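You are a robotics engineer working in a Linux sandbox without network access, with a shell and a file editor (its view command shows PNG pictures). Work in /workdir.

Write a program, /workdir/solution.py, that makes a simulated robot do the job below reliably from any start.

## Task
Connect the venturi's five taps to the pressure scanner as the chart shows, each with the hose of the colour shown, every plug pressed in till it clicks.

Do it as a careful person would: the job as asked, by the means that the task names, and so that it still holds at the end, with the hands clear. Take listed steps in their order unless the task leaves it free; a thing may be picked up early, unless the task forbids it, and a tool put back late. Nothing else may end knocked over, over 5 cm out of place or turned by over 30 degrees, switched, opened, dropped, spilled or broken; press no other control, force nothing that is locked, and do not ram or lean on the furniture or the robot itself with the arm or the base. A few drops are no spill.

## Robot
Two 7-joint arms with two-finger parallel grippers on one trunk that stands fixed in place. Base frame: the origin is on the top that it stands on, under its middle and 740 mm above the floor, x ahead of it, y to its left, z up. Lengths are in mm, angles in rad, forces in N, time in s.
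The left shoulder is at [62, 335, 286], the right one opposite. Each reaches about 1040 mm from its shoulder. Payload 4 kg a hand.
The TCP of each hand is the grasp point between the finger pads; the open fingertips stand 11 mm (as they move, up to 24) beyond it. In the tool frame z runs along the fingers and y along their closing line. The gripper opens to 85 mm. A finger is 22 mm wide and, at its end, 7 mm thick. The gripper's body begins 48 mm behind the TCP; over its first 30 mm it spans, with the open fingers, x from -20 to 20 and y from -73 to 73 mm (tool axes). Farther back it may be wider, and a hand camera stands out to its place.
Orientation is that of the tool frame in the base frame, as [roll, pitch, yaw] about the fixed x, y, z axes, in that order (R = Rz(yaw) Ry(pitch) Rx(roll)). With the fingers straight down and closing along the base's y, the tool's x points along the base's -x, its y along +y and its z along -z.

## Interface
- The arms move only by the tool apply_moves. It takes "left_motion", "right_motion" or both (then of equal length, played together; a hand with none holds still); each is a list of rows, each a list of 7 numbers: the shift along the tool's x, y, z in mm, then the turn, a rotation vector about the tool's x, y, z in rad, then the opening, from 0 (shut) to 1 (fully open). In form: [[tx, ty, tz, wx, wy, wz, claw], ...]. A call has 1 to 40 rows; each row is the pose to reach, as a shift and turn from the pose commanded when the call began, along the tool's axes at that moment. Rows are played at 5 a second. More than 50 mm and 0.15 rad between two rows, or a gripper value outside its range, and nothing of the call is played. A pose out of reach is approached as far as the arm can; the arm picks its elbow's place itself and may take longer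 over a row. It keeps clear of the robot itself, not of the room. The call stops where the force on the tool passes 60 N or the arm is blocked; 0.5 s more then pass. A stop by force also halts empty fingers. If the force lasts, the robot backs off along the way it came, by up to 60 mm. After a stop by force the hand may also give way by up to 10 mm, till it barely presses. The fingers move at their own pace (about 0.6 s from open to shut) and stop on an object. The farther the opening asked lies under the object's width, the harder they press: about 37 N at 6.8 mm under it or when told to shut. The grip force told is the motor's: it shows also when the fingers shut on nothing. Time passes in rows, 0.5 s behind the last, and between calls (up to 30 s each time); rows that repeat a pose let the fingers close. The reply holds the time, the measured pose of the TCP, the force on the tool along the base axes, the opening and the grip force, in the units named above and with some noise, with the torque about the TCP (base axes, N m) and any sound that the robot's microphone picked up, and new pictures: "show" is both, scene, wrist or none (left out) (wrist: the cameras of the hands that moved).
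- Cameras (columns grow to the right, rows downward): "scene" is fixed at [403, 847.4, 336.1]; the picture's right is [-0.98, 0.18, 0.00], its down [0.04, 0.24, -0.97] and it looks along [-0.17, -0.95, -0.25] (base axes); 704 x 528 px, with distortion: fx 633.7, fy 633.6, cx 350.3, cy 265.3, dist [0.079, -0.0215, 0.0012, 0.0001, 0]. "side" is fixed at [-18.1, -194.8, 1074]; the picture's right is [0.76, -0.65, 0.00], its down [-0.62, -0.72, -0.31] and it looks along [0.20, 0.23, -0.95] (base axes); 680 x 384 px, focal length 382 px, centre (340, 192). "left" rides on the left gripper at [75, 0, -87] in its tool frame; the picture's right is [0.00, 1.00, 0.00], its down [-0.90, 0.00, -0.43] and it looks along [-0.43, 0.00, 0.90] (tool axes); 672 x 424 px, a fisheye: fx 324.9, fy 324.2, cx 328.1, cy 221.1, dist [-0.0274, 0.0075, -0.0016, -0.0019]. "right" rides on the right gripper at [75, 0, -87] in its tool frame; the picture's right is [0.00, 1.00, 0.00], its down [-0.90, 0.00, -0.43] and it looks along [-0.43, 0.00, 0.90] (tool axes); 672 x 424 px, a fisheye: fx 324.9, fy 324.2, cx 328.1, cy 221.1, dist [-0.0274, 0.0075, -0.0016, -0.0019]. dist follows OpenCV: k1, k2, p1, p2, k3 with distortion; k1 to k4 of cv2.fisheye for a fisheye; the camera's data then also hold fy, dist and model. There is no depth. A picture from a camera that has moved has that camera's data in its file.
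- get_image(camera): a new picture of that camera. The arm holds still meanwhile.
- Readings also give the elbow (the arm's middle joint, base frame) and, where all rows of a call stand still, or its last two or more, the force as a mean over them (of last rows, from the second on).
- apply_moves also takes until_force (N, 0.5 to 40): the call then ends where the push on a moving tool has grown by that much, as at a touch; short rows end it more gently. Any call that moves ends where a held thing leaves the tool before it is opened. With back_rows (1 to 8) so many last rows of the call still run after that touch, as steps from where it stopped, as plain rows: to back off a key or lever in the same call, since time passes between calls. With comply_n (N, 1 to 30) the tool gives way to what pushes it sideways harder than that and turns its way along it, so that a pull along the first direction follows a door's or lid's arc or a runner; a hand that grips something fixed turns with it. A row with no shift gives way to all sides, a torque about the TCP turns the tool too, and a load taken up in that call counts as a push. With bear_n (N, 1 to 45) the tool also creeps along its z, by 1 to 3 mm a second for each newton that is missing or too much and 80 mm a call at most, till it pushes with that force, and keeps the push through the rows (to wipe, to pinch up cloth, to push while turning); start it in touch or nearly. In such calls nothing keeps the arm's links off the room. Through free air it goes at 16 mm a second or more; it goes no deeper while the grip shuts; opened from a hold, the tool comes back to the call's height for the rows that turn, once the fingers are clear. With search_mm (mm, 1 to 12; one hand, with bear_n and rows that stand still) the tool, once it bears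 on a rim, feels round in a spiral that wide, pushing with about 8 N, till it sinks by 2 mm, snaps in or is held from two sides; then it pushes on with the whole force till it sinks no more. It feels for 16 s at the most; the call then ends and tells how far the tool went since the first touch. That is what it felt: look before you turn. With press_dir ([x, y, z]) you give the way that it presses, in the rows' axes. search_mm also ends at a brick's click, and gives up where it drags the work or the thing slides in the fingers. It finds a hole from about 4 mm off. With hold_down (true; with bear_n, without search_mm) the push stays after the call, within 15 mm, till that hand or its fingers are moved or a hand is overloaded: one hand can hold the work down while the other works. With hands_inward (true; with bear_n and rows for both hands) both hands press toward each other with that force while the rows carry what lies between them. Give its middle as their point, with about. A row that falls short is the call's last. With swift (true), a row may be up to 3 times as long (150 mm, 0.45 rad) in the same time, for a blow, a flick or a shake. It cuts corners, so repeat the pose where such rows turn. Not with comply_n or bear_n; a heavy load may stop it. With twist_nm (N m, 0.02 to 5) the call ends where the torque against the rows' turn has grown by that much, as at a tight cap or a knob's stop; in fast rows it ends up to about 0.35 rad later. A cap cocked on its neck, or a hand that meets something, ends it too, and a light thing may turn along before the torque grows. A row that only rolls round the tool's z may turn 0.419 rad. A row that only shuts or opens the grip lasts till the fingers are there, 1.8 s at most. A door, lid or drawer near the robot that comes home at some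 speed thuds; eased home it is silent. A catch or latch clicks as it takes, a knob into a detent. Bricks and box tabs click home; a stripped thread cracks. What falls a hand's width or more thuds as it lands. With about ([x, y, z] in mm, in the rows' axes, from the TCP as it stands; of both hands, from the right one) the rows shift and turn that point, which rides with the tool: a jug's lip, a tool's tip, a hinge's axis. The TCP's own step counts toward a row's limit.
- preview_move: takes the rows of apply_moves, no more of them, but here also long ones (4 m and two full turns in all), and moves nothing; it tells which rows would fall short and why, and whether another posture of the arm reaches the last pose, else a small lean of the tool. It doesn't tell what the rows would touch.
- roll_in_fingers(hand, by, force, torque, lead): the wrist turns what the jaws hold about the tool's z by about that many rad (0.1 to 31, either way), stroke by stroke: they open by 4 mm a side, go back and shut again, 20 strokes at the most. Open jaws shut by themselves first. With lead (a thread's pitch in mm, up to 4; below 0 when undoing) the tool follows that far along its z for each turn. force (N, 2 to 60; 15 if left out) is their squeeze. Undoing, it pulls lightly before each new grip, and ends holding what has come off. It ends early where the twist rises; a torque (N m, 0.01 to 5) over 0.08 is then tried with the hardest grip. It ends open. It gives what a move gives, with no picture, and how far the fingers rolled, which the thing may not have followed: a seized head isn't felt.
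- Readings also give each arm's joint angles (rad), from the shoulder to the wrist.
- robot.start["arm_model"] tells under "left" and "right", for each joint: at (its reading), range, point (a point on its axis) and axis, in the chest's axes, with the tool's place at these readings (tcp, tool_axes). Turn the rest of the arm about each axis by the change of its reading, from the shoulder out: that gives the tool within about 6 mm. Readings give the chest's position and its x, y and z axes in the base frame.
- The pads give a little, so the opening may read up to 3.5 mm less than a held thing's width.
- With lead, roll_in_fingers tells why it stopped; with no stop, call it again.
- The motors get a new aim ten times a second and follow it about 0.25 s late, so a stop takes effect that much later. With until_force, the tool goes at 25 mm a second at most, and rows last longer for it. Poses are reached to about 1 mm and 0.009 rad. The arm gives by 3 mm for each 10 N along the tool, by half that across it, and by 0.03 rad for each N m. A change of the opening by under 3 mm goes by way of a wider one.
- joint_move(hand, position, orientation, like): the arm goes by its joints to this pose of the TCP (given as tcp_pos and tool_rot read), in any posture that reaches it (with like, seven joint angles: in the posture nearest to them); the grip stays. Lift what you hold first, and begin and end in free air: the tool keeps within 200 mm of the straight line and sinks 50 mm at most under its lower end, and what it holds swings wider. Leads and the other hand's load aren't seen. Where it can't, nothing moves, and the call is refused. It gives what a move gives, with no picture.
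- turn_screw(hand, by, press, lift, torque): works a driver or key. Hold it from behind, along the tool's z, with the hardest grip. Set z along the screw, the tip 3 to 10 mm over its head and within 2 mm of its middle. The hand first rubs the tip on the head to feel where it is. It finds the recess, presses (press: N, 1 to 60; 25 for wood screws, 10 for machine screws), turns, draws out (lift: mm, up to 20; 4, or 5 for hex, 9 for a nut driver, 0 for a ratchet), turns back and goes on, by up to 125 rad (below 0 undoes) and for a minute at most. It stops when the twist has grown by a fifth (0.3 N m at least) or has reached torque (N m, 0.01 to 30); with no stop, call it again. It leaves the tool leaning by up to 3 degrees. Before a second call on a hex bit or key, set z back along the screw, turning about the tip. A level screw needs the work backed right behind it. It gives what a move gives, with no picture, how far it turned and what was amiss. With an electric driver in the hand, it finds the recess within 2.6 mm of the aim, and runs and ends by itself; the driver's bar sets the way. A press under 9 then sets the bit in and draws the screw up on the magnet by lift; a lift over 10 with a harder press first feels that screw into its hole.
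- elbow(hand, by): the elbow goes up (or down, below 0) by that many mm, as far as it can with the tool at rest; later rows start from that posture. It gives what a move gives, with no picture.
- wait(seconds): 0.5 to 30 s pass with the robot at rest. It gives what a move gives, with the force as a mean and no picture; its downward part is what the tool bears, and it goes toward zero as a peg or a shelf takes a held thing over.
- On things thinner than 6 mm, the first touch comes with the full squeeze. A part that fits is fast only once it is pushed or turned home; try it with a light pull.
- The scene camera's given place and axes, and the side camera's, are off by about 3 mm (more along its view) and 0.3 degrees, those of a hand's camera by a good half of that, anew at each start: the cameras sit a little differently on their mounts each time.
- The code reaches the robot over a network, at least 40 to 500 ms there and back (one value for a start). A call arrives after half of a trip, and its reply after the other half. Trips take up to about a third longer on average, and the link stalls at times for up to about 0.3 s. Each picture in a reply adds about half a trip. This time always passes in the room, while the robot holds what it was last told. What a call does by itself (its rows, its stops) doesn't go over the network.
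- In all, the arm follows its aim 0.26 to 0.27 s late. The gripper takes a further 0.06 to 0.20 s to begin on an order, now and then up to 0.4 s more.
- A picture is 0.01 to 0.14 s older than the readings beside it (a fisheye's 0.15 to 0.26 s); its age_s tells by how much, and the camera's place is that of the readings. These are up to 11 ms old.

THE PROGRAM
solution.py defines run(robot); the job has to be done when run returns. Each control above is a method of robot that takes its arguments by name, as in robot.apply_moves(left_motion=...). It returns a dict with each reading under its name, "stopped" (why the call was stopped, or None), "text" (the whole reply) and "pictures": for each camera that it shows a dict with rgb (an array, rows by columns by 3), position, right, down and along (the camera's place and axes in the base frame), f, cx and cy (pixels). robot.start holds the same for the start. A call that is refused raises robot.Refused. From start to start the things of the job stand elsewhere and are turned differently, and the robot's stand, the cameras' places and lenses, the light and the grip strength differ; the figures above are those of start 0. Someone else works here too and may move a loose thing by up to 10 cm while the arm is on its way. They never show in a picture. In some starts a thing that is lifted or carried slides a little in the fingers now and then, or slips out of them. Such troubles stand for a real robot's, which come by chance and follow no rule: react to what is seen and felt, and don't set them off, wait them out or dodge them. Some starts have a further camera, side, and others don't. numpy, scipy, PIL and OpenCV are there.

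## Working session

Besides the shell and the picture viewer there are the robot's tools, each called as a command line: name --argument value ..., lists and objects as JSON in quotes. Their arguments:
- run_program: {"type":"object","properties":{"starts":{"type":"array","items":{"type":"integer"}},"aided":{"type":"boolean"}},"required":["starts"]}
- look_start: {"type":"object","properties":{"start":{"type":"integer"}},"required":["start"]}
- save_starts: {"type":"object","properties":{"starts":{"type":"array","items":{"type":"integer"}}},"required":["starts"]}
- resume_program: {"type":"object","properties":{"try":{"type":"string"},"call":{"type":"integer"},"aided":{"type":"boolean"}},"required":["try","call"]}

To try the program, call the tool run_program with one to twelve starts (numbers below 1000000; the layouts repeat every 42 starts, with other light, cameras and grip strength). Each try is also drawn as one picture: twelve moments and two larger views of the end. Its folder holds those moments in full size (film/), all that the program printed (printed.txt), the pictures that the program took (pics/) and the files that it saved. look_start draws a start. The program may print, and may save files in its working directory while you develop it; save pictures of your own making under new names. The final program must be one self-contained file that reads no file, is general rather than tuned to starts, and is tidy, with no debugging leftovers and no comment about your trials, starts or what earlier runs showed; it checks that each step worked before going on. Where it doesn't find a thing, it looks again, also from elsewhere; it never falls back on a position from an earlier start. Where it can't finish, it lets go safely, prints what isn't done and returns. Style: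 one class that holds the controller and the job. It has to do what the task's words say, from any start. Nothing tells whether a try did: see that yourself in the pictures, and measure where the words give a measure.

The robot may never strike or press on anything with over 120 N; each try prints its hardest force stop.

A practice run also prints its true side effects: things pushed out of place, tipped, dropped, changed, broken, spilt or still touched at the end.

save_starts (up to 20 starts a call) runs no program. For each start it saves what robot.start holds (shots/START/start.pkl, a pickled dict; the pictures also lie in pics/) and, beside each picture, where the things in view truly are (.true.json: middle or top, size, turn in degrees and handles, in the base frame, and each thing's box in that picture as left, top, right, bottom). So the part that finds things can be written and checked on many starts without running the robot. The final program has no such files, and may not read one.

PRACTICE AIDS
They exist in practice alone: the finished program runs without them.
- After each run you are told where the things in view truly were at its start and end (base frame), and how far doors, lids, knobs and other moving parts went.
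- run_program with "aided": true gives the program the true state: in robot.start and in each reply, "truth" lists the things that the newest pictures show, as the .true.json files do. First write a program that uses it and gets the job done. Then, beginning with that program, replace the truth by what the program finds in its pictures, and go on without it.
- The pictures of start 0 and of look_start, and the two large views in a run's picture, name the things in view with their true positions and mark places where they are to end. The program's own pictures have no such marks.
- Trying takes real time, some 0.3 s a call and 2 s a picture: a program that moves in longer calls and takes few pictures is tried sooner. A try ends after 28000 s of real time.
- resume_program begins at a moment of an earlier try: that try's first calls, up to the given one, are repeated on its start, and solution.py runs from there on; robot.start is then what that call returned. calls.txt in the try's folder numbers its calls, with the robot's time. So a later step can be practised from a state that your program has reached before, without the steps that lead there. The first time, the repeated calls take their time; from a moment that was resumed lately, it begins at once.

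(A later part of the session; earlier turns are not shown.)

```bash
cd /workdir && ls && wc -l src/*.py && cat build.sh && cat src/a_head.py src/b_kin.py src/c_cam.py
```

```text
__pycache__
base.py
br.sh
brief.sh
build.sh
dev.py
devtail.py
e1.py
e10.py
e11.py
e12.py
e13.py
e14.py
e15.py
e16.py
e2.py
e3.py
e4.py
e5.py
e6.py
e7.py
e8.py
e9.py
ed.py
mock.py
mocks.sh
mont.py
old
pics
q.py
res.py
runs
seg.sh
shots
show.py
solution.py
src
st1.py
st2.py
st3.py
st4.py
st5.py
st6.py
st7.py
st8.py
st9.py
start0
t1.py
t10.py
t11.py
t2.py
t3.py
t4.py
t5.py
t6.py
t7.py
t8.py
t9.py
tmp
vw.py
  108 src/a_head.py
  113 src/b_kin.py
   61 src/c_cam.py
  140 src/d_rig.py
  103 src/e_grip.py
  241 src/f_see.py
  218 src/m_ctl.py
  172 src/n_plan.py
  396 src/o_job.py
 1552 total
#!/bin/bash
# build.sh [truth|dev|final]
cd /workdir
cat src/*.py > solution.py
case "$1" in
 truth) echo "USE_TRUTH=True" >> solution.py; cat devtail.py >> solution.py;;
 dev) echo "USE_TRUTH=False" >> solution.py; cat devtail.py >> solution.py;;
esac
python3 -c "import solution" && wc -l solution.py
"""Connects the venturi's five taps to the pressure scanner as the hose chart shows."""
import itertools
from types import SimpleNamespace as Record

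import cv2
import numpy as np
from scipy import ndimage
from scipy.optimize import least_squares, linear_sum_assignment
from scipy.sparse.csgraph import dijkstra
from scipy.spatial.transform import Rotation

HANDS = ("left", "right")
OTHER = {"left": "right", "right": "left"}
COLOURS = ("red", "yellow", "green", "blue", "white")
UP = np.array([0.0, 0.0, 1.0])


# ---------------------------------------------------------------- geometry

def unit(v):
    v = np.asarray(v, float)
    return v / (np.linalg.norm(v, axis=-1, keepdims=True) + 1e-12)


def length(v):
    return np.linalg.norm(v, axis=-1)


def dot(a, b):
    return np.sum(a * b, axis=-1)


def across(v, axis):
    """The part of v that is square to a unit axis."""
    return v - axis * dot(v, axis)[..., None]


def angle(a, b):
    return np.degrees(np.arccos(np.clip(dot(unit(a), unit(b)), -1, 1)))


def heading(degrees):
    a = np.radians(degrees)
    return np.stack([np.cos(a), np.sin(a), np.zeros_like(a)], -1)


def frame(z, x):
    """Axes (as columns) with this z and an x as near as can be to the given one."""
    z = unit(z)
    x = unit(across(np.asarray(x, float), z))
    z = np.broadcast_to(z, x.shape)
    return np.stack([x, np.cross(z, x), z], -1)


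def turn(vector):
    vector = np.asarray(vector, float)
    return Rotation.from_rotvec(vector.reshape(-1, 3)).as_matrix().reshape(vector.shape + (3,))


def turn_vector(axes):
    return Rotation.from_matrix(axes).as_rotvec()


def apply(axes, v):
    return (axes @ np.asarray(v, float)[..., None])[..., 0]


def inverse(axes):
    return np.swapaxes(axes, -1, -2)


def beads(a, b, radius, count):
    """Spheres (x, y, z, r) in a line."""
    return np.c_[np.linspace(a, b, count), np.full(count, radius)]


def box_distance(points, box):
    centre, axes, half = box
    d = np.abs((points - centre) @ axes) - half
    return length(np.maximum(d, 0)) + np.minimum(d.max(-1), 0)


def sphere_gaps(a, b):
    """For each sphere of a (..., 4), the gap to the nearest of the spheres b (n, 4)."""
    p, q = a[..., :3], b[:, :3]
    square = dot(p, p)[..., None] + dot(q, q) - 2 * p @ q.T
    return (np.sqrt(np.maximum(square, 0)) - b[:, 3]).min(-1) - a[..., 3]


def shortfall(value, wanted):
    """0 where the value is as large as wanted, 1 where it is nil."""
    return np.maximum(1 - np.asarray(value) / wanted, 0) ** 2


def between(a, b, share):
    """The pose part of the way from pose a to pose b."""
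    return a[0] + share * (b[0] - a[0]), a[1] @ turn(share * turn_vector(inverse(a[1]) @ b[1]))


def bearing(v):
    return np.degrees(np.arctan2(v[..., 1], v[..., 0]))


def cheapest_of_each(kinds, costs):
    """The index of the cheapest entry of each kind, the cheapest first."""
    order = np.argsort(costs)
    return order[np.sort(np.unique(kinds[order], return_index=True)[1])]


# ---------------------------------------------------------------- the robot's body

MAST = np.vstack([beads([0, 0, 10], [0, 0, 40], 57, 2), beads([60, 0, 102], [-80, 0, 108], 34, 6),
                  beads([5, 0, 130], [-160, 0, 740], 26, 22), beads([-155, 0, 780], [-120, 0, 900], 35, 3),
                  [[-90, 0, 1020, 120]]])


def arm_from_model(model, chest, chest_axes):
    """The arm's joint axes and tool with all joints at zero, in the base frame."""
    point = np.array(model["point"]) @ chest_axes + chest
    axis = unit(np.array(model["axis"]) @ chest_axes)
    tcp = np.array(model["tcp"]) @ chest_axes + chest
    tool = (np.array(model["tool_axes"]) @ chest_axes).T
    for j, reading in enumerate(model["at"]):
        back = turn(-axis[j] * reading)
        point[j + 1:] = (point[j + 1:] - point[j]) @ back.T + point[j]
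        axis[j + 1:] = axis[j + 1:] @ back.T
        tcp, tool = back @ (tcp - point[j]) + point[j], back @ tool
    limits = np.array(model["range"])
    shoulder = np.r_[point[0, :2], point[1, 2]]
    return Record(point=point, axis=axis, tcp=tcp, tool=frame(tool[:, 2], tool[:, 0]),
                  low=limits[:, 0], high=limits[:, 1], sign=np.sign(axis[:, 1] + axis[:, 2]), shoulder=shoulder,
                  cross=np.cross(np.eye(3), axis[:, None]), links=np.diff([*point[1::2, 2], tcp[2]]),
                  column=np.vstack([beads(shoulder * [1, 1, 0], shoulder, 50, 9), [*shoulder, 62]]))


def forward(arm, q):
    """Tool place, tool axes, joint points and joint axes for postures q (n, 7)."""
    axes = np.broadcast_to(np.eye(3), (len(q), 3, 3))
    place = np.broadcast_to(arm.point[0], (len(q), 3))
    ahead = np.diff(np.vstack([arm.point, arm.tcp]), axis=0)
    points, directions = [], []
    for j, k in enumerate(arm.cross):
        points.append(place)
        directions.append(axes @ arm.axis[j])
        a = q[:, j, None, None]
        axes = axes @ (np.eye(3) + np.sin(a) * k + (1 - np.cos(a)) * (k @ k))
        place = place + axes @ ahead[j]
    return place, axes @ arm.tool, np.stack(points, 1), np.stack(directions, 1)


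def follow(arm, q, place, axes, rounds=2):
    """The postures next to q that bring the tool to nearby poses, and by how much (mm) they miss."""
    for k in range(rounds + 1):
        p, r, points, directions = forward(arm, q)
        twist = np.cross(inverse(r), inverse(np.broadcast_to(axes, r.shape))).sum(1) / 2
        error = np.concatenate([(place - p) / 300, twist], 1)
        if k == rounds:
            return q, 300 * length(error)
        jacobian = np.concatenate([np.cross(directions, p[:, None] - points) / 300, directions], 2)
        step = jacobian @ np.linalg.solve(inverse(jacobian) @ jacobian + 1e-4 * np.eye(6), error[..., None])
        q = q + np.clip(step[..., 0], -0.5, 0.5)


def postures(arm, place, axes, swivels=(-50, -25, 0, 25, 50)):
    """Elbow-up postures for tool poses (n, 3), (n, 3, 3): the postures and the pose that each belongs to."""
    def zyz(r, side):
        return np.stack([np.arctan2(side * r[:, 1, 2], side * r[:, 0, 2]), side * np.arccos(np.clip(r[:, 2, 2], -1, 1)),
                         np.arctan2(side * r[:, 2, 1], -side * r[:, 2, 0])], 1)

    upper, lower, hand = arm.links
    reach = place - hand * axes[:, :, 2] - arm.shoulder
    bend = np.arccos(np.clip((dot(reach, reach) - upper ** 2 - lower ** 2) / (2 * upper * lower), -1, 1))
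    owner = np.repeat(np.flatnonzero((bend > 0.3) & (bend < arm.high[3])), len(swivels))
    if not len(owner):
        return np.zeros((0, 7)), owner
    line, bend = unit(reach[owner]), bend[owner, None]
    elbow = apply(turn(line * np.radians(np.resize(swivels, len(owner)))[:, None]), UP)
    y = np.array([0.0, 1.0, 0.0])
    shoulder = frame(line, -elbow) @ turn(-y * np.arctan2(lower * np.sin(bend), upper + lower * np.cos(bend)))
    wrist = inverse(shoulder @ turn(y * bend)) @ axes[owner] @ arm.tool.T
    q = np.vstack([np.c_[zyz(shoulder, a), bend, zyz(wrist, b)] for a in (1, -1) for b in (1, -1)]) * arm.sign
    owner = np.tile(owner, 4)
    q, miss = follow(arm, q, place[owner], axes[owner])
    good = (miss < 2) & (joint_room(arm, q) > 0.03) & (np.abs(q[:, 2]) < 1.8)
    return q[good], owner[good]


def joint_room(arm, q):
    return np.minimum(q - arm.low, arm.high - q).min(-1)


def finger_reach(width):
    """How far the fingertips stand beyond the TCP at this opening."""
    return 24 - 13 * ((width - 10) / 75) ** 2


def hand_spheres(place, axes, width):
    """Spheres round the gripper, its camera and the wrist; the first twelve are the finger pads."""
    h, tip = width / 2, finger_reach(width)
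    fourfold = [(7.5, h + 3.5, tip - 3.5, 4), (7, h + 4, tip - 14, 5), (7, h + 4, tip - 26, 5.5),
                (11, h + 8, tip - 46, 9), (5, h + 26, tip - 43, 10), (10, h / 2 + 12, -42, 11)]
    twofold = [(0, h / 2 + 44, -38, 14), (0, 57, -62, 15), (0, 46, -80, 15), (0, 18, -68, 21),
               (-50, 10, -85, 14), (-50, 10, -115, 14), (62, 28, -140, 22)]
    single = [(80, 0, -97, 22), (52, 0, -115, 16), (62, 0, -145, 25), (0, 0, -112, 40), (0, 0, -150, 41),
              (0, 0, -190, 42), (0, 0, -230, 43), (0, 0, -270, 47), (0, 0, -310, 56)]
    local = np.array([(x * i, y * j, z, r) for x, y, z, r in fourfold for i in (1, -1) for j in (1, -1)]
                     + [(x, y * j, z, r) for x, y, z, r in twofold for j in (1, -1)] + single, float)
    centres = local[:, :3] @ inverse(axes) + place[..., None, :]
    return np.concatenate([centres, np.broadcast_to(local[:, 3:], centres.shape[:-1] + (1,))], -1)


def arm_spheres(arm, q, width):
    """Spheres round the hand, then eight round the forearm and nine round the upper arm, for postures q."""
    place, axes, points, _ = forward(arm, q)
    shoulder, elbow, wrist = points[:, 1], points[:, 3], points[:, 5]
    centres = np.concatenate([np.linspace(wrist, elbow, 9, axis=1)[:, 1:],
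                              np.linspace(elbow, shoulder, 11, axis=1)[:, 1:-1]], 1)
    radii = np.array([50, 44, 42, 42, 44, 46, 54, 62, 56, 48, 46, 46, 46, 46, 48, 50, 56.0])
    links = np.concatenate([centres, np.broadcast_to(radii[:, None], centres.shape[:-1] + (1,))], -1)
    return np.concatenate([hand_spheres(place, axes, width), links], 1)


# ---------------------------------------------------------------- the hand cameras

CAMERA_PLACE = np.array([75.0, 0.0, -87.0])
CAMERA_AXES = frame([-0.43, 0.0, 0.903], [0.0, 1.0, 0.0])
AIM_AXES = frame([-0.26, 0.0, 0.966], [0.0, 1.0, 0.0])  # through the middle of what the fingers leave free


def project(view, points):
    """Where points show in a fisheye picture."""
    local = (points - view.place) @ view.axes
    off = length(local[..., :2]) + 1e-9
    theta = np.minimum(np.arctan2(off, local[..., 2]), 1.4)
    bent = theta * np.polyval([*view.dist[3::-1], 1], theta ** 2)
    return local[..., :2] * (bent / off)[..., None] * view.focal + view.centre


def sample(image, pixels):
    """The image's values at pixel positions (..., 2); zero outside it."""
    flat = pixels.reshape(-1, 2).astype(np.float32)
    grid = np.pad(flat, ((0, -len(flat) % 1024), (0, 0))).reshape(-1, 1024, 2)
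    values = cv2.remap(image, grid, None, cv2.INTER_LINEAR)
    return values.reshape((-1,) + image.shape[2:])[:len(flat)].reshape(pixels.shape[:-1] + image.shape[2:])


def level_grid(xs, ys, z):
    x, y = np.meshgrid(xs, ys, indexing="ij")
    return np.stack([x, y, np.full(x.shape, z)], -1).astype(float)


def camera_poses(eye, target, ups):
    """Tool poses that put the camera at eye, looking at target, with the picture's top toward each of ups."""
    along = unit(np.subtract(target, eye))
    axes = frame(along, np.cross(along, ups)) @ AIM_AXES.T
    return eye - axes @ CAMERA_PLACE, axes


def remount(view, error):
    """The view with its camera shifted and turned on its mount (along its own axes) from the given pose."""
    place, axes = view.given
    return Record(**{**vars(view), "place": place + axes @ error[:3], "axes": axes @ turn(error[3:])})


def make_view(picture, hand, error, white, tools, other_arm):
    """A picture with its camera and a mask of the pixels that the robot doesn't hide."""
    place, axes, _ = tools[hand]
    given = place + axes @ CAMERA_PLACE, axes @ CAMERA_AXES
    view = remount(Record(hand=hand, rgb=(picture["rgb"] / white).astype(np.float32), given=given, tools=tools,
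                          dist=picture["dist"], focal=np.array([picture["f"], picture["fy"]]),
                          centre=np.array([picture["cx"], picture["cy"]])), error)
    mask = np.zeros(view.rgb.shape[:2], np.uint8)
    for *centre, radius in np.vstack([hand_spheres(*tools[hand])[:32], other_arm]):
        distance = length(centre - view.place)
        if angle(centre - view.place, view.axes[:, 2]) < 75:
            size = view.focal[0] * np.arcsin(min(radius / distance, 1))
            cv2.circle(mask, project(view, np.array(centre)).astype(int).tolist(), int(size + 3), 1, -1)
    rows, columns = np.indices(mask.shape)
    inside = np.hypot(columns - view.centre[0], rows - view.centre[1]) < 1.03 * view.focal[0]
    view.open = ((mask == 0) & inside).astype(np.float32)
    return view
```

```bash
cd /workdir && cat src/o_job.py | head -420
```

```text
    # ------------------------------------------------ getting to know the bench

    def raise_hands(self):
        for back in (np.inf, 420):
            self.glide({h: (np.array([min(p[0], back), p[1], 400]), r) for h, (p, r) in self.aim.items()})

    def survey_chart(self):
        """Reads the chart and notes where it stands; gives {colour: (tap, port)}."""
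        self.park("right")
        for x, y, z in ((320, 170, 470), (340, 260, 490), (300, 90, 470), (260, 190, 520), (400, 190, 520)):
            chart = read_chart(self.view_from("left", np.array([x, y, z]), [x + 210, y, 110], 0))
            if chart:
                self.boxes[0] = chart_box(*chart[:2])
                return chart[2]
        raise RuntimeError("the chart could not be read")

    def survey_rig(self):
        """Finds the taps and the ports, and checks the hand cameras' mounts and colours against them."""
        views, rows = [], None
        for eye in ((290, 190, 430), (220, 90, 400), (330, 280, 400)):
            if rows is None:
                views.append(self.view_from("left", np.array(eye), [290, 170, 0]))
                rows = find_rows(views)
        if rows is None:
            raise RuntimeError("the venturi and the scanner were not found")
        middle = rows[:, :3].mean(0)
        for eyes in (((0, 130, 0), (-30, -110, 180)), ((-120, 20, 0), (40, -40, 90)), ((-90, 120, 0), (-90, -120, 0))):
            for hand, side in zip(HANDS, (1, -1)):
                self.park(OTHER[hand])
                views += [self.view_from(hand, middle + [x, side * y, 250], middle, top) for x, y, top in eyes]
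            rows, errors, agreed = adjust_rows(views, rows)
            if np.sort(agreed.reshape(2, 5))[:, 1].min() >= 3:
                break
        else:
            raise RuntimeError("the sockets could not be measured")
        self.mount_error = errors
        taps, ports = (row_points(*row) for row in rows)
        self.white = {h: scanner_white([v for v in views if v.hand == h], ports) for h in HANDS}
        axes = frame(UP, ports[2] - taps[2])
        self.boxes[1:] = [(taps[2] - 25 * UP, axes, np.array([25.0, 180.0, 28.0])),
                          (ports[2] - 25 * UP, axes, np.array([42.0, 150.0, 25.0]))]
        self.rig_box = middle * [1, 1, 0], axes, np.array([110.0, 190.0, 50.0])
        return taps, ports

    def survey(self):
        self.raise_hands()
        chart = self.survey_chart()
        taps, ports = self.survey_rig()
        self.sockets = {c: (taps[tap], ports[port]) for c, (tap, port) in chart.items()}

    def plugged_sockets(self):
        """Looks at the rig from three sides; gives for each hose the sockets in which its plugs stand."""
        middle = self.rig_box[0] + SOCKET_HEIGHT * UP
        self.park("right")
        views = [self.view_from("left", middle + eye, middle)
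                 for eye in ([0, -190, 300], [-120, 0, 320], [0, 190, 300])]
        return {colour: [s for s in ends if np.mean([vacancy(v, colour, s) for v in views]) < 0.02]
                for colour, ends in self.sockets.items()}

    # ------------------------------------------------ picking a hose up

    def holds(self, hand):
        """Whether the hand still has the hose between its fingers."""
        least, most = (2.5, 9.0) if self.held[hand] and by_tube(self.held[hand]) else (13.0, 18.5)
        if not least < self.width(hand) < most:
            self.held[hand] = None
        return self.held[hand] is not None

    def find_hose(self, colour):
        """Looks for the hose till a good place is found to take it by; gives the plan for that."""
        if self.latched > 2 * len(self.done):
            plan = self.plan_pick(map(seated_plug, self.plugged_sockets()[colour]))
            if plan:
                return plan
        plans, seen = [], []
        for hand, x, y in LOOKOUTS:
            self.park(OTHER[hand])
            view = self.view_from(hand, np.array([x, y, 440]), [x, y, 0])
            plugs = lying_plugs(view, colour)
            holds = [hold for plug in plugs for hold in handholds(view, colour, plug)]
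            for hold in holds:
                hold.cost += 4 * sum(length(hold.centre - p) < 20 for p in self.misses)
            plans += filter(None, [self.plan_pick(holds)])
            seen += [plug.centre for plug in plugs if plug.score > 0.6]
            both_ends = any(length(a - b) > 40 for a, b in itertools.combinations(seen, 2))
            if any(p.costs.min() < 5 * len(plans) + 10 * both_ends for p in plans):
                break
        if not plans:
            raise RuntimeError("the hose was not found where a hand can take it")
        return min(plans, key=lambda p: p.costs.min())

    def grasp(self, colour, plan):
        """Shuts the planned hand on a hose that lies on the bench, or on a plug that stands in its socket."""
        hand, hold = plan.hand, plan.hold
        self.park(OTHER[hand])
        self.travel(hand, plan.above, plan.costs)
        for height in (60, 25):
            if is_lying(hold):
                view = self.look(hand)
                plug = plug_near(view, colour, hold.plug)
                holds = handholds(view, colour, plug) if plug else []
                if len(holds) <= hold.index or holds[hold.index].cost > plan.hold.cost + 11:
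                    raise RuntimeError("the hose no longer lies free where it was seen")
                hold = holds[hold.index]
            self.claw[hand] = hold.opening / 85 if height == 25 else 1.0
            place, axes = holding_pose(hold.centre, hold.axis, plan.lean, plan.grip)
            if not self.glide({hand: (place + height * UP, axes)}):
                raise RuntimeError("the hand did not get to the hose")
        self.glide({hand: (place, axes)}, step=4.0, until_force=8)
        if length(self.pose(hand)[0] - place) < 4:
            self.grip(hand, 0)
            grip = into_tool(hold, self.pose(hand))
            if hold.index:
                grip.centre += length(hold.plug.centre - hold.centre) * grip.axis
            self.held[hand] = grip if hold.index else held_plug(self.look(hand), colour, grip)
        if not self.holds(hand):
            self.grip(hand, hold.opening)
            self.shift(hand, 60 * UP, step=12.0)
            raise RuntimeError("the fingers missed the hose")

    def pick(self, colour):
        """Takes the hose at one end and lifts it clear of the bench."""
        plan = self.find_hose(colour)
        self.misses.append(plan.hold.centre)
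        self.grasp(colour, plan)
        self.misses.pop()
        if not self.shift(plan.hand, 280 * UP, step=15.0):
            raise RuntimeError("the hose did not come up with the hand")

    def set_down(self, hand):
        """Lays the hose that hangs from a hand on the free part of the bench."""
        places, down = np.tile([380.0, -180.0, 330.0], (12, 1)), np.array([-60, 0, -290])
        q, pose = postures(self.arms[hand], places, frame(-UP, heading(np.arange(-90, 90, 15.0))), (0,))
        cost = self.rehearse(hand, q, (places[pose] + down, forward(self.arms[hand], q)[1]), 3)[1]
        self.park(OTHER[hand])
        self.travel(hand, q[np.isfinite(cost)], cost[np.isfinite(cost)], floor=HANGING_FLOOR)
        self.shift(hand, down, step=12.0, until_force=6)
        self.held[hand] = None
        self.grip(hand, 40)
        self.withdraw()

    # ------------------------------------------------ taking the other end

    def measure_grip(self, colour, hand):
        if not self.holds(hand):
            raise RuntimeError(f"the hose slipped out of the {hand} hand")
        if not by_tube(self.held[hand]):
            self.held[hand] = held_plug(self.look(hand), colour, self.held[hand]) or self.held[hand]

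    def let_go(self, hand):
        """Opens one of two hands that hold a hose, so that it hangs from the other."""
        keeper = OTHER[hand]
        (place, axes), (kept, kept_axes) = self.aim[hand], self.aim[keeper]
        away = unit((place - kept) * [1, 1, 0])
        if kept[2] < 300:
            self.glide({keeper: (np.r_[kept[:2], 300], kept_axes), hand: (np.r_[(place + 30 * away)[:2], 330], axes)})
        self.held[hand] = None
        self.grip(hand, 85)
        self.shift(hand, 50 * away - 50 * axes[:, 2])

    def watch_hanging(self, colour, taker, guess, reach):
        """The hanging plug, once it has stopped swinging. From afar, the hand also looks from beside and above."""
        holder, side = OTHER[taker], self.aim[taker][1][:, 1]
        steps = [50 * side, -100 * side, 50 * side + 45 * UP] if reach > 50 else []
        for _ in range(9):
            if not self.holds(holder):
                raise RuntimeError(f"the hose slipped out of the {holder} hand")
            plug = hanging_plug(self.look(taker), colour, guess, reach)
            if plug and length(plug.centre - guess.centre) < min(0.15 * reach, 16):
                return plug
            if plug:
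                guess = plug
                self.call("wait", seconds=0.5)
            elif steps:
                self.shift(taker, steps.pop(0))
            else:
                raise RuntimeError("the hanging plug was not found")
        return guess

    def meet(self, colour, holder, meeting):
        """Brings the free hand in front of the plug that hangs from the other; gives that plug."""
        taker, self.meeting = OTHER[holder], meeting
        if self.setbacks or self.clearance(holder, meeting.start[holder], 20.0, self.body(taker)) < 100:
            self.park(taker)
        self.travel(holder, meeting.start[holder], floor=HANGING_FLOOR)
        self.travel(taker, meeting.start[taker])
        return self.watch_hanging(colour, taker, Record(centre=meeting.spot, axis=-UP), 150)

    def take_other_end(self, colour, holder):
        """The free hand takes the plug that hangs from the other."""
        taker = OTHER[holder]
        self.measure_grip(colour, holder)
        meeting = self.plan_meeting(colour, holder, likely_hanging(self.held[holder]))
        if not meeting:
            raise RuntimeError("no way to bring both hands to the sockets")
        plug = self.meet(colour, holder, meeting)
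        if tilt_cost(plug.axis, meeting.yaw) > 5 or length(plug.centre - meeting.spot) > 110:
            better = self.plan_meeting(colour, holder, into_tool(plug, self.pose(holder)))
            plug = self.meet(colour, holder, better) if better else plug
        self.shift(holder, self.meeting.spot - plug.centre, step=8.0)
        plug.centre = self.meeting.spot
        for distance, reach in ((45, 40), (0, 25), (0, 15)):
            plug = self.watch_hanging(colour, taker, plug, reach)
            grip, pose = catching_pose(plug, self.meeting.yaw)
            if not self.glide({taker: standoff(pose, distance)}, step=15.0):
                raise RuntimeError("the hand did not get to the hanging plug")
        self.grip(taker, 0)
        self.held[taker] = held_plug(self.look(taker), colour, grip)
        if not self.holds(taker):
            self.grip(taker, 85)
            self.glide({taker: standoff(self.aim[taker], 90)})
            raise RuntimeError("the fingers missed the hanging plug")

    # ------------------------------------------------ plugging in

    def over_socket(self, hand, height):
        """The pose that holds the hand's plug this far above its seat."""
        centre = self.meeting.socket[hand] + (BODY_HALF + height) * UP
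        return holding_pose(centre, -UP, heading(self.meeting.lean[hand]), self.held[hand])

    def height_of(self, hand):
        """How far the hand's plug is above its seat."""
        if not self.holds(hand):
            raise RuntimeError(f"the hose slipped out of the {hand} hand")
        return out_of_tool(self.held[hand], self.pose(hand)).centre[2] - BODY_HALF - self.meeting.socket[hand][2]

    def push_home(self, hand):
        """Pushes on a plug that stands in its socket, and harder if it doesn't click."""
        before = self.latched
        for force in (15, 26):
            if self.latched <= before:
                self.shift(hand, -15 * UP, step=0.8, until_force=force)

    def press_in(self, colour, hand):
        """Presses the hand's plug into its socket; tells whether it clicked."""
        for offset, rim in ((0.0, 8.5), (-1.5, 5.0), (1.5, 5.0)):
            if offset:
                self.glide({hand: self.over_socket(hand, 25)}, step=8.0)
            self.measure_grip(colour, hand)
            if not grip_is_good(self.held[hand]):
                break
            place, axes = self.over_socket(hand, 16)
            before = self.latched
            if not self.glide({hand: (place + offset * heading(self.meeting.lean[hand]), axes)}, step=5.0):
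                break
            self.shift(hand, -22 * UP, step=1.2, until_force=6)
            if self.latched <= before and self.height_of(hand) > rim:
                self.play({hand: [self.aim[hand]] * 10}, bear_n=16, search_mm=4, press_dir=(-UP @ axes).tolist())
            if self.latched <= before and self.height_of(hand) <= 8.5:
                self.push_home(hand)
            if self.latched > before:
                return True
        return False

    def leave_plug(self, colour, hand):
        """Opens a hand on its seated plug and draws it back. If the hose has caught on a knuckle, rolls it off."""
        self.held[hand] = None
        self.grip(hand, 30)
        place, axes = self.aim[hand]
        side = np.sign((np.mean(self.sockets[colour], 0) - place) @ axes[:, 1])
        places = place + 60 * UP - np.outer([45, 25, 10], unit(axes[:, 2] * [1, 1, 0]))
        for roll in (0.0, 0.5, 0.8, 1.1):
            rolled = axes @ turn(-side * roll * UP)
            cost = self.rehearse(hand, self.joints(hand).repeat(3, 0), (places, rolled), 2)[1]
            if roll and np.isinf(cost).all():
                return
            if roll:
                self.claw[hand] = 45 / 85
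                self.glide({hand: (place + 12 * UP, rolled)}, until_force=10)
            goal = places[np.argmin(np.minimum(cost, [30, 20, 10]) + [0, 1, 2])]
            if self.glide({hand: (goal, rolled)}, step=4.0, until_force=5):
                return

    def plug_in(self, colour):
        """Carries both plugs to their sockets and presses them in; an end that is held badly is let go instead."""
        worst = min(self.meeting.socket, key=lambda h: bool(grip_is_good(self.held[h])))
        leans = grip_is_good(self.held[worst]) and self.plan_carry(self.meeting)
        if not leans:
            self.let_go(worst)
            return
        self.meeting.lean, way_back = leans, []
        for height in (CARRY_HEIGHT - BODY_HALF - SOCKET_HEIGHT, 30):
            way_back.insert(0, dict(self.aim))
            if not self.glide({h: self.over_socket(h, height) for h in HANDS}, step=18.0):
                raise RuntimeError("the hands were stopped on their way to the sockets")
            if not all(map(self.holds, HANDS)):
                raise RuntimeError("a plug slipped out on the way to the sockets")
        before, sockets = self.latched, self.meeting.socket
        hands = sorted(HANDS, key=lambda h: snag_cost(leans[h], sockets[h], sockets[OTHER[h]]))
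        for hand in hands:
            if not self.press_in(colour, hand):
                if all(self.glide(poses, step=15.0) for poses in way_back) and all(map(self.holds, HANDS)):
                    self.let_go(hand)
                raise RuntimeError(f"the plug in the {hand} hand did not click")
        for hand in hands:
            if self.latched < before + 2:
                self.push_home(hand)
        self.done.append(colour)
        for hand in hands:
            self.leave_plug(colour, hand)
        self.withdraw()

    def withdraw(self):
        """Raises both hands clear of the hoses, then opens those that are empty."""
        rise = max([0] + [380 - self.aim[h][0][2] for h in HANDS if self.holds(h)])
        goals = {h: (p + UP * (rise if self.held[h] else 250 - p[2]), r) for h, (p, r) in self.aim.items()}
        goals = {h: goal for h, goal in goals.items() if goal[0][2] > self.aim[h][0][2]}
        if goals:
            self.glide(goals, step=20.0)
        shut = [h for h in HANDS if not self.holds(h) and self.claw[h] < 1]
        if shut:
            self.claw.update(dict.fromkeys(shut, 1.0))
            self.play({h: [self.aim[h]] for h in shut})

    # ------------------------------------------------ the whole job

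    def attempt(self, step, *arguments):
        """Does a step and tells whether it worked; if not, says why and brings the hands clear."""
        try:
            step(*arguments)
        except (RuntimeError, ValueError, self.robot.Refused) as trouble:
            print("Setback:", trouble)
            self.setbacks += 1
            self.withdraw()
            return False
        return True

    def advance(self, colour):
        """Does the next step for a hose, going by how many hands hold it."""
        holders = [h for h in HANDS if self.holds(h)]
        if not holders:
            self.pick(colour)
        elif len(holders) == 1:
            self.take_other_end(colour, *holders)
        else:
            self.plug_in(colour)

    def connect(self, colour):
        """Works on one hose till it is connected. After every second setback it is laid down and taken up anew."""
        self.setbacks, self.misses = 0, []
        for _ in range(18):
            if not self.attempt(self.advance, colour) and self.setbacks % 2 == 0:
                self.attempt(self.empty_hands)
            if colour in self.done or self.setbacks > 5:
                break
        if not any(self.attempt(self.empty_hands) for _ in range(3)):
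            raise RuntimeError(f"the {colour} hose could not be laid down")

    def empty_hands(self):
        if all(map(self.holds, HANDS)):
            self.let_go("left")
        for hand in filter(self.holds, HANDS):
            self.set_down(hand)

    def check_plugs(self):
        """Strikes off the hoses with a plug that came out, and presses on the plugs if one has only come loose."""
        plugged = self.plugged_sockets()
        standing = sum(len(plugged[c]) for c in self.done)
        self.done = [c for c in self.done if len(plugged[c]) == 2]
        for colour in self.done[::-1]:
            for socket in self.sockets[colour]:
                plan = self.latched < standing and self.plan_pick([seated_plug(socket)])
                if plan:
                    self.grasp(colour, plan)
                    self.push_home(plan.hand)
                    self.leave_plug(colour, plan.hand)
                    self.withdraw()
        self.latched = max(self.latched, standing)

    def connect_all(self):
        order, failures = self.choose_order(), dict.fromkeys(COLOURS, 0)
        for turns in range(12):
            waiting = [c for c in order if c not in self.done and failures[c] < 3]
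            if not waiting:
                return
            if turns:
                self.attempt(self.survey_chart)
            colour = min(waiting, key=failures.get)
            self.connect(colour)
            failures[colour] += colour not in self.done
            if len(self.done) == len(COLOURS) or self.latched < 2 * len(self.done):
                self.attempt(self.check_plugs)

    def run(self):
        if any(self.attempt(self.survey) for _ in range(3)):
            self.attempt(self.connect_all)
        if self.attempt(self.empty_hands):
            for hand in HANDS:
                self.attempt(self.park, hand)
        undone = [c for c in COLOURS if c not in self.done]
        print("Not connected: " + ", ".join(undone) if undone else "All five hoses are connected.")


def run(robot):
    HoseJob(robot).run()
```

```bash
cd /workdir && cat src/d_rig.py src/e_grip.py
```

```text
# ---------------------------------------------------------------- the sockets and the chart

SOCKET_PITCH, SOCKET_ROWS, SOCKET_HEIGHT = 55.0, 120.0, 50.0
CHART_SLOPE, CHART_PITCH, CHART_ROWS = np.radians(62), 67.2, (101.0, 215.0)
HUES = {"red": (0.80, 0.17, 0.16), "yellow": (0.93, 0.76, 0.14), "green": (0.17, 0.56, 0.27),
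        "blue": (0.16, 0.32, 0.72), "white": (1.0, 1.0, 1.0)}


def saturation(rgb):
    return (rgb.max(-1) - rgb.min(-1)) / (rgb.max(-1) + 15)


def ring_mean(image, inner, outer, step):
    r = np.hypot(*np.mgrid[-26:27, -26:27]) * step
    kernel = np.clip((outer - r) / step + 0.5, 0, 1) - np.clip((inner - r) / step + 0.5, 0, 1)
    return cv2.filter2D(image, -1, (kernel / kernel.sum()).astype(np.float32))


def socket_likeness(view, grid, step):
    """How much each point of a level grid looks like a brass ring round a dark bore."""
    pixels = project(view, grid)
    rgb = sample(view.rgb, pixels)
    brass = (rgb[..., :2].min(-1) - rgb[..., 2]).clip(0) / (rgb.max(-1) + 30)
    light = np.log(rgb[..., 0] + 30)
    ring = ring_mean(brass, 4.5, 7, step) - ring_mean(brass, 9, 12, step)
    bore = ring_mean(light, 3.8, 6, step) - ring_mean(light, -1, 3, step)
    seen = ring_mean(sample(view.open, pixels), -1, 11, step) > 0.99
    return np.sqrt(ring.clip(0) * bore.clip(0)) * seen


def row_points(x, y, z, yaw):
    """Five sockets, first to last, in a row that faces away from the heading yaw."""
    return np.array([x, y, z]) + np.outer(np.arange(-2, 3) * SOCKET_PITCH, heading(yaw - 90))


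def find_rows(views):
    """The row of taps and the row of ports, each as x, y, z, yaw; None if they are not in view."""
    grid = level_grid(np.arange(40, 560), np.arange(-200, 560), SOCKET_HEIGHT)
    likeness = cv2.dilate(np.max([socket_likeness(v, grid, 1.0) for v in views], 0).clip(0, 0.2), np.ones((3, 3)))
    best = 0, None, None
    for yaw in np.arange(-45, 45.1, 0.75):
        offsets = np.vstack([row_points(*heading(yaw) * s * SOCKET_ROWS / 2, yaw) for s in (-1, 1)])
        total = sum(np.roll(likeness, -np.round(o[:2]).astype(int), (0, 1)) for o in offsets)
        _, score, _, (column, row) = cv2.minMaxLoc(cv2.GaussianBlur(total, (0, 0), 1.5))
        if score > best[0]:
            best = score, grid[row, column], yaw
    score, middle, yaw = best
    if score < 1.5:
        return None
    view = views[-1]
    beside = [row_points(*middle + heading(yaw) * s * SOCKET_ROWS / 2 + heading(yaw + 90) * 20, yaw) for s in (-1, 1)]
    near, far = (np.median(sample(view.rgb, project(view, p))[:, 0]) for p in beside)
    yaw += 0 if far > near else 180
    return np.array([[*middle + heading(yaw) * s * SOCKET_ROWS / 2, yaw] for s in (-1, 1)])


def socket_pixel(view, socket):
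    """Where a socket that is expected at a point shows in the picture; None if it is hidden or in glare."""
    span = np.arange(-40, 41) * 0.5
    likeness = socket_likeness(view, level_grid(socket[0] + span, socket[1] + span, socket[2]), 0.5)[26:55, 26:55]
    if likeness.max() < 0.12:
        return None
    offset = (np.array(ndimage.center_of_mass((likeness - 0.7 * likeness.max()).clip(0))) - 14) * 0.5
    return project(view, socket + [*offset, 0])


def adjust_rows(views, rows):
    """Fits both rows and the cameras' mounts to the pictures: rows, mount errors, and how often each socket agreed."""
    def sockets(x):
        return np.vstack([row_points(*x[:4]), row_points(*x[4:8])])

    def misses(x):
        moved = [remount(v, x[8:].reshape(2, 6)[HANDS.index(v.hand)]) for v in views]
        return np.array([project(moved[i], sockets(x)[k]) - pixel for i, k, pixel in sightings])

    first = np.r_[rows.ravel(), np.zeros(12)]
    spread = np.r_[[50, 50, 0.6, 10] * 2, [1.5, 1.5, 2.5, 0.003, 0.003, 0.003] * 2]
    sightings = [(i, k, socket_pixel(v, s)) for i, v in enumerate(views) for k, s in enumerate(sockets(first))]
    sightings = [s for s in sightings if s[2] is not None]
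    x = least_squares(lambda x: np.r_[misses(x).ravel() / 0.4, (x - first) / spread], first,
                      loss="soft_l1", x_scale=spread).x
    agreed = np.bincount([k for (_, k, _), m in zip(sightings, misses(x)) if length(m) < 1.2], minlength=10)
    return x[:8].reshape(2, 4), dict(zip(HANDS, x[8:].reshape(2, 6))), agreed


def chart_axes(yaw):
    """The chart's axes as columns: into the board, to its left, up along it."""
    return frame(heading(yaw) * np.cos(CHART_SLOPE) + UP * np.sin(CHART_SLOPE), heading(yaw))


def chart_box(foot, yaw, half_width=212.0):
    axes = chart_axes(yaw)
    return foot + axes @ [50, 0, 150], axes, np.array([51.0, half_width, 153.0])


def chart_dots(yaw, outward=0.0, sideways=0.0):
    """The dots of the taps, then of the ports, from the middle of the chart's lower edge."""
    return np.array([(0, (2 - i) * CHART_PITCH + sideways, row + side * outward)
                     for row, side in zip(CHART_ROWS, (-1, 1)) for i in range(5)]) @ chart_axes(yaw).T


def name_colours(samples):
    """Shares the five colours out among five samples; None unless each is clearly its own."""
    apart = angle(samples[:, None], np.array([HUES[c] for c in COLOURS]))
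    names = linear_sum_assignment(apart)[1]
    if (names != apart.argmin(1)).any() or apart.min(1).max() > 16 or samples.max(1).min() < 0.3 * samples.max():
        return None
    return [COLOURS[i] for i in names]


def read_chart(view):
    """The chart's foot, its heading and {colour: (tap, port)}; None if it can't be read in this picture."""
    ink = cv2.GaussianBlur(saturation(view.rgb).clip(0, 0.6) * view.open, (0, 0), 2)

    def best_of(xs, ys, yaws):
        feet = level_grid(xs, ys, 0).reshape(-1, 1, 3)
        found = []
        for yaw in yaws:
            on, *off = (sample(ink, project(view, feet + chart_dots(yaw, *o))) for o in ((0, 0), (9, 12), (9, -12)))
            score = (on - np.maximum(*off)).sum(1)
            found.append((score.max(), *feet[score.argmax(), 0, :2], yaw))
        return max(found)[1:]

    x, y, yaw = best_of(np.arange(300, 620, 4), np.arange(-60, 460, 5), np.arange(-30, 31, 3.0))
    x, y, yaw = best_of(x + np.arange(-6, 7), y + np.arange(-6, 7), yaw + np.arange(-3, 3.1, 0.5))
    foot = np.array([x, y, 0])
    pixels = project(view, foot + chart_dots(yaw))
    taps, ports = map(name_colours, sample(cv2.GaussianBlur(view.rgb, (0, 0), 1.2), pixels).reshape(2, 5, 3))
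    if taps is None or ports is None or sample(view.open, pixels).min() < 1:
        return None
    return foot, yaw, {c: (taps.index(c), ports.index(c)) for c in COLOURS}


def scanner_white(views, ports):
    """A camera's colour cast, from the scanner's white top between the ports."""
    pixels = [project(v, (ports[1:] + ports[:-1]) / 2) for v in views]
    seen = np.vstack([sample(v.rgb, p)[sample(v.open, p) == 1] for v, p in zip(views, pixels)])
    return np.median(seen / seen.mean(1, keepdims=True), 0)


# ---------------------------------------------------------------- plugs and grips
# A plug is a Record with the centre of its coloured body and its axis, which points to its tip.
# A grip is the same, in the tool's frame.

BODY_HALF, BODY_RADIUS, TUBE_RADIUS = 13.0, 8.0, 3.5
PICK_SLANT, AIR_SLANT = 42.0, 36.0
CARRY_HEIGHT = 180.0


def into_tool(plug, pose):
    return Record(centre=(plug.centre - pose[0]) @ pose[1], axis=plug.axis @ pose[1])


def out_of_tool(grip, pose):
    return Record(centre=pose[0] + pose[1] @ grip.centre, axis=pose[1] @ grip.axis)


def is_lying(plug):
    return abs(plug.axis[2]) < 0.7


def seated_plug(socket):
    """A plug that stands in a socket, with what a hand needs to know to take it."""
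    return Record(centre=socket + BODY_HALF * UP, axis=-UP, index=0, opening=32.0, cost=0.0)


def planned_grip(slant, lying):
    """The grip with the fingers at this angle to the plug, on the body's rear; a lying plug is held at their corner."""
    s, c = np.sin(np.radians(slant)), np.cos(np.radians(slant))
    axis, under = np.array([s, 0, c]), np.sign(s) * np.array([-c, 0, s])
    corners = np.array([[11.0, 0, 24], [-11.0, 0, 24]])
    along = (corners @ axis).max() + 6 - BODY_HALF if abs(slant) < 55 else (corners @ axis).mean()
    depth = (corners @ under).max() + 1 - BODY_RADIUS if lying else (corners @ under).min() + 2
    return Record(centre=along * axis + depth * under, axis=axis)


def grip_is_good(grip):
    """Whether a plug that is held like this can be pressed home without the fingers landing first."""
    proud = grip.centre @ grip.axis + BODY_HALF - np.array([11, 0, 24]) @ grip.axis
    line = grip.centre + np.outer(np.arange(-12.5, 13), grip.axis)
    held = ((np.abs(line[:, 0]) < 11) & (line[:, 2] < 24)).sum()
    slant = np.degrees(np.arctan2(grip.axis[0], grip.axis[2]))
    return 24 < slant < 55 and proud > 1.5 and held > 5


def by_tube(grip):
    """Whether the fingers are on the tube, some way from the plug."""
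    return abs(grip.centre[0]) > 25


def holding_pose(centre, axis, lean, grip):
    """The tool pose that holds a plug there with this grip, the wrist leaning out of the plug's axis toward lean."""
    axes = frame(axis, lean) @ frame(grip.axis, -UP).T
    return centre - axes @ grip.centre, axes


def snag_cost(leans, socket, other):
    """The cost of leaning so far toward the hose's other socket that the hose can catch behind a knuckle."""
    return 40 * shortfall(angle(heading(leans), other - socket), 200 - 0.68 * length(other - socket))


def plug_spheres(plug):
    return np.array([[*plug.centre + s * plug.axis, r] for s, r in ((21, 4), (7, 9), (0, 9), (-7, 9), (-18, 4))])


def arch_spheres(tap, port):
    """Spheres along the arch that a connected hose makes."""
    t = np.linspace(0, np.pi, 15)[:, None]
    rise = 0.35 * np.sqrt(max(220 ** 2 - length(port - tap) ** 2, 0))
    return np.c_[(tap + port + (tap - port) * np.cos(t)) / 2 + (36 + rise * np.sin(t)) * UP, np.full(15, 4.0)]


def likely_hanging(grip):
    """About how the free plug hangs, in the frame of an upright tool with this grip."""
    beyond = length(grip.centre[:2]) * by_tube(grip)
    centre = np.array([(0.3 * beyond - 95) * np.sign(grip.axis[0]), 0, 195 - 35 * grip.axis[2] - 0.9 * beyond])
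    return Record(centre=centre, axis=UP)


def tilt_cost(axis, yaw):
    """The cost of coming from this side for a hanging plug whose tip points toward the hand or across the fingers."""
    return (np.maximum(dot(axis, heading(yaw)) - 0.05, 0) / 0.1) ** 2 + (dot(axis, heading(yaw + 90)) / 0.35) ** 2


def hanging_spheres(place, axes, grip):
    """Spheres round the hose that hangs from hands at these poses."""
    behind = unit(apply(axes, -grip.axis) * [1, 1, 0])[..., None, :]
    centres = place[..., None, :] + behind * [[60], [90], [95]] - UP * [[20], [100], [180]]
    return np.concatenate([centres, np.full(centres.shape[:-1] + (1,), 50.0)], -1)


def catching_pose(plug, yaw):
    """The grip and the pose of a hand that takes a hanging plug from this side; it ignores a slight tilt."""
    out, side = heading(yaw), heading(yaw + 90)
    grip = planned_grip(AIR_SLANT + np.clip(87 - angle(plug.axis, out), 0, 10), False)
    return grip, holding_pose(plug.centre, plug.axis - side * np.clip(plug.axis @ side, -0.25, 0.25), out, grip)


def standoff(pose, distance):
    """Where a hand waits before it takes a hanging plug."""
    place, axes = pose
    return place + distance * (unit(axes[..., 0] * [1, 1, 0]) + 0.3 * UP), axes
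```

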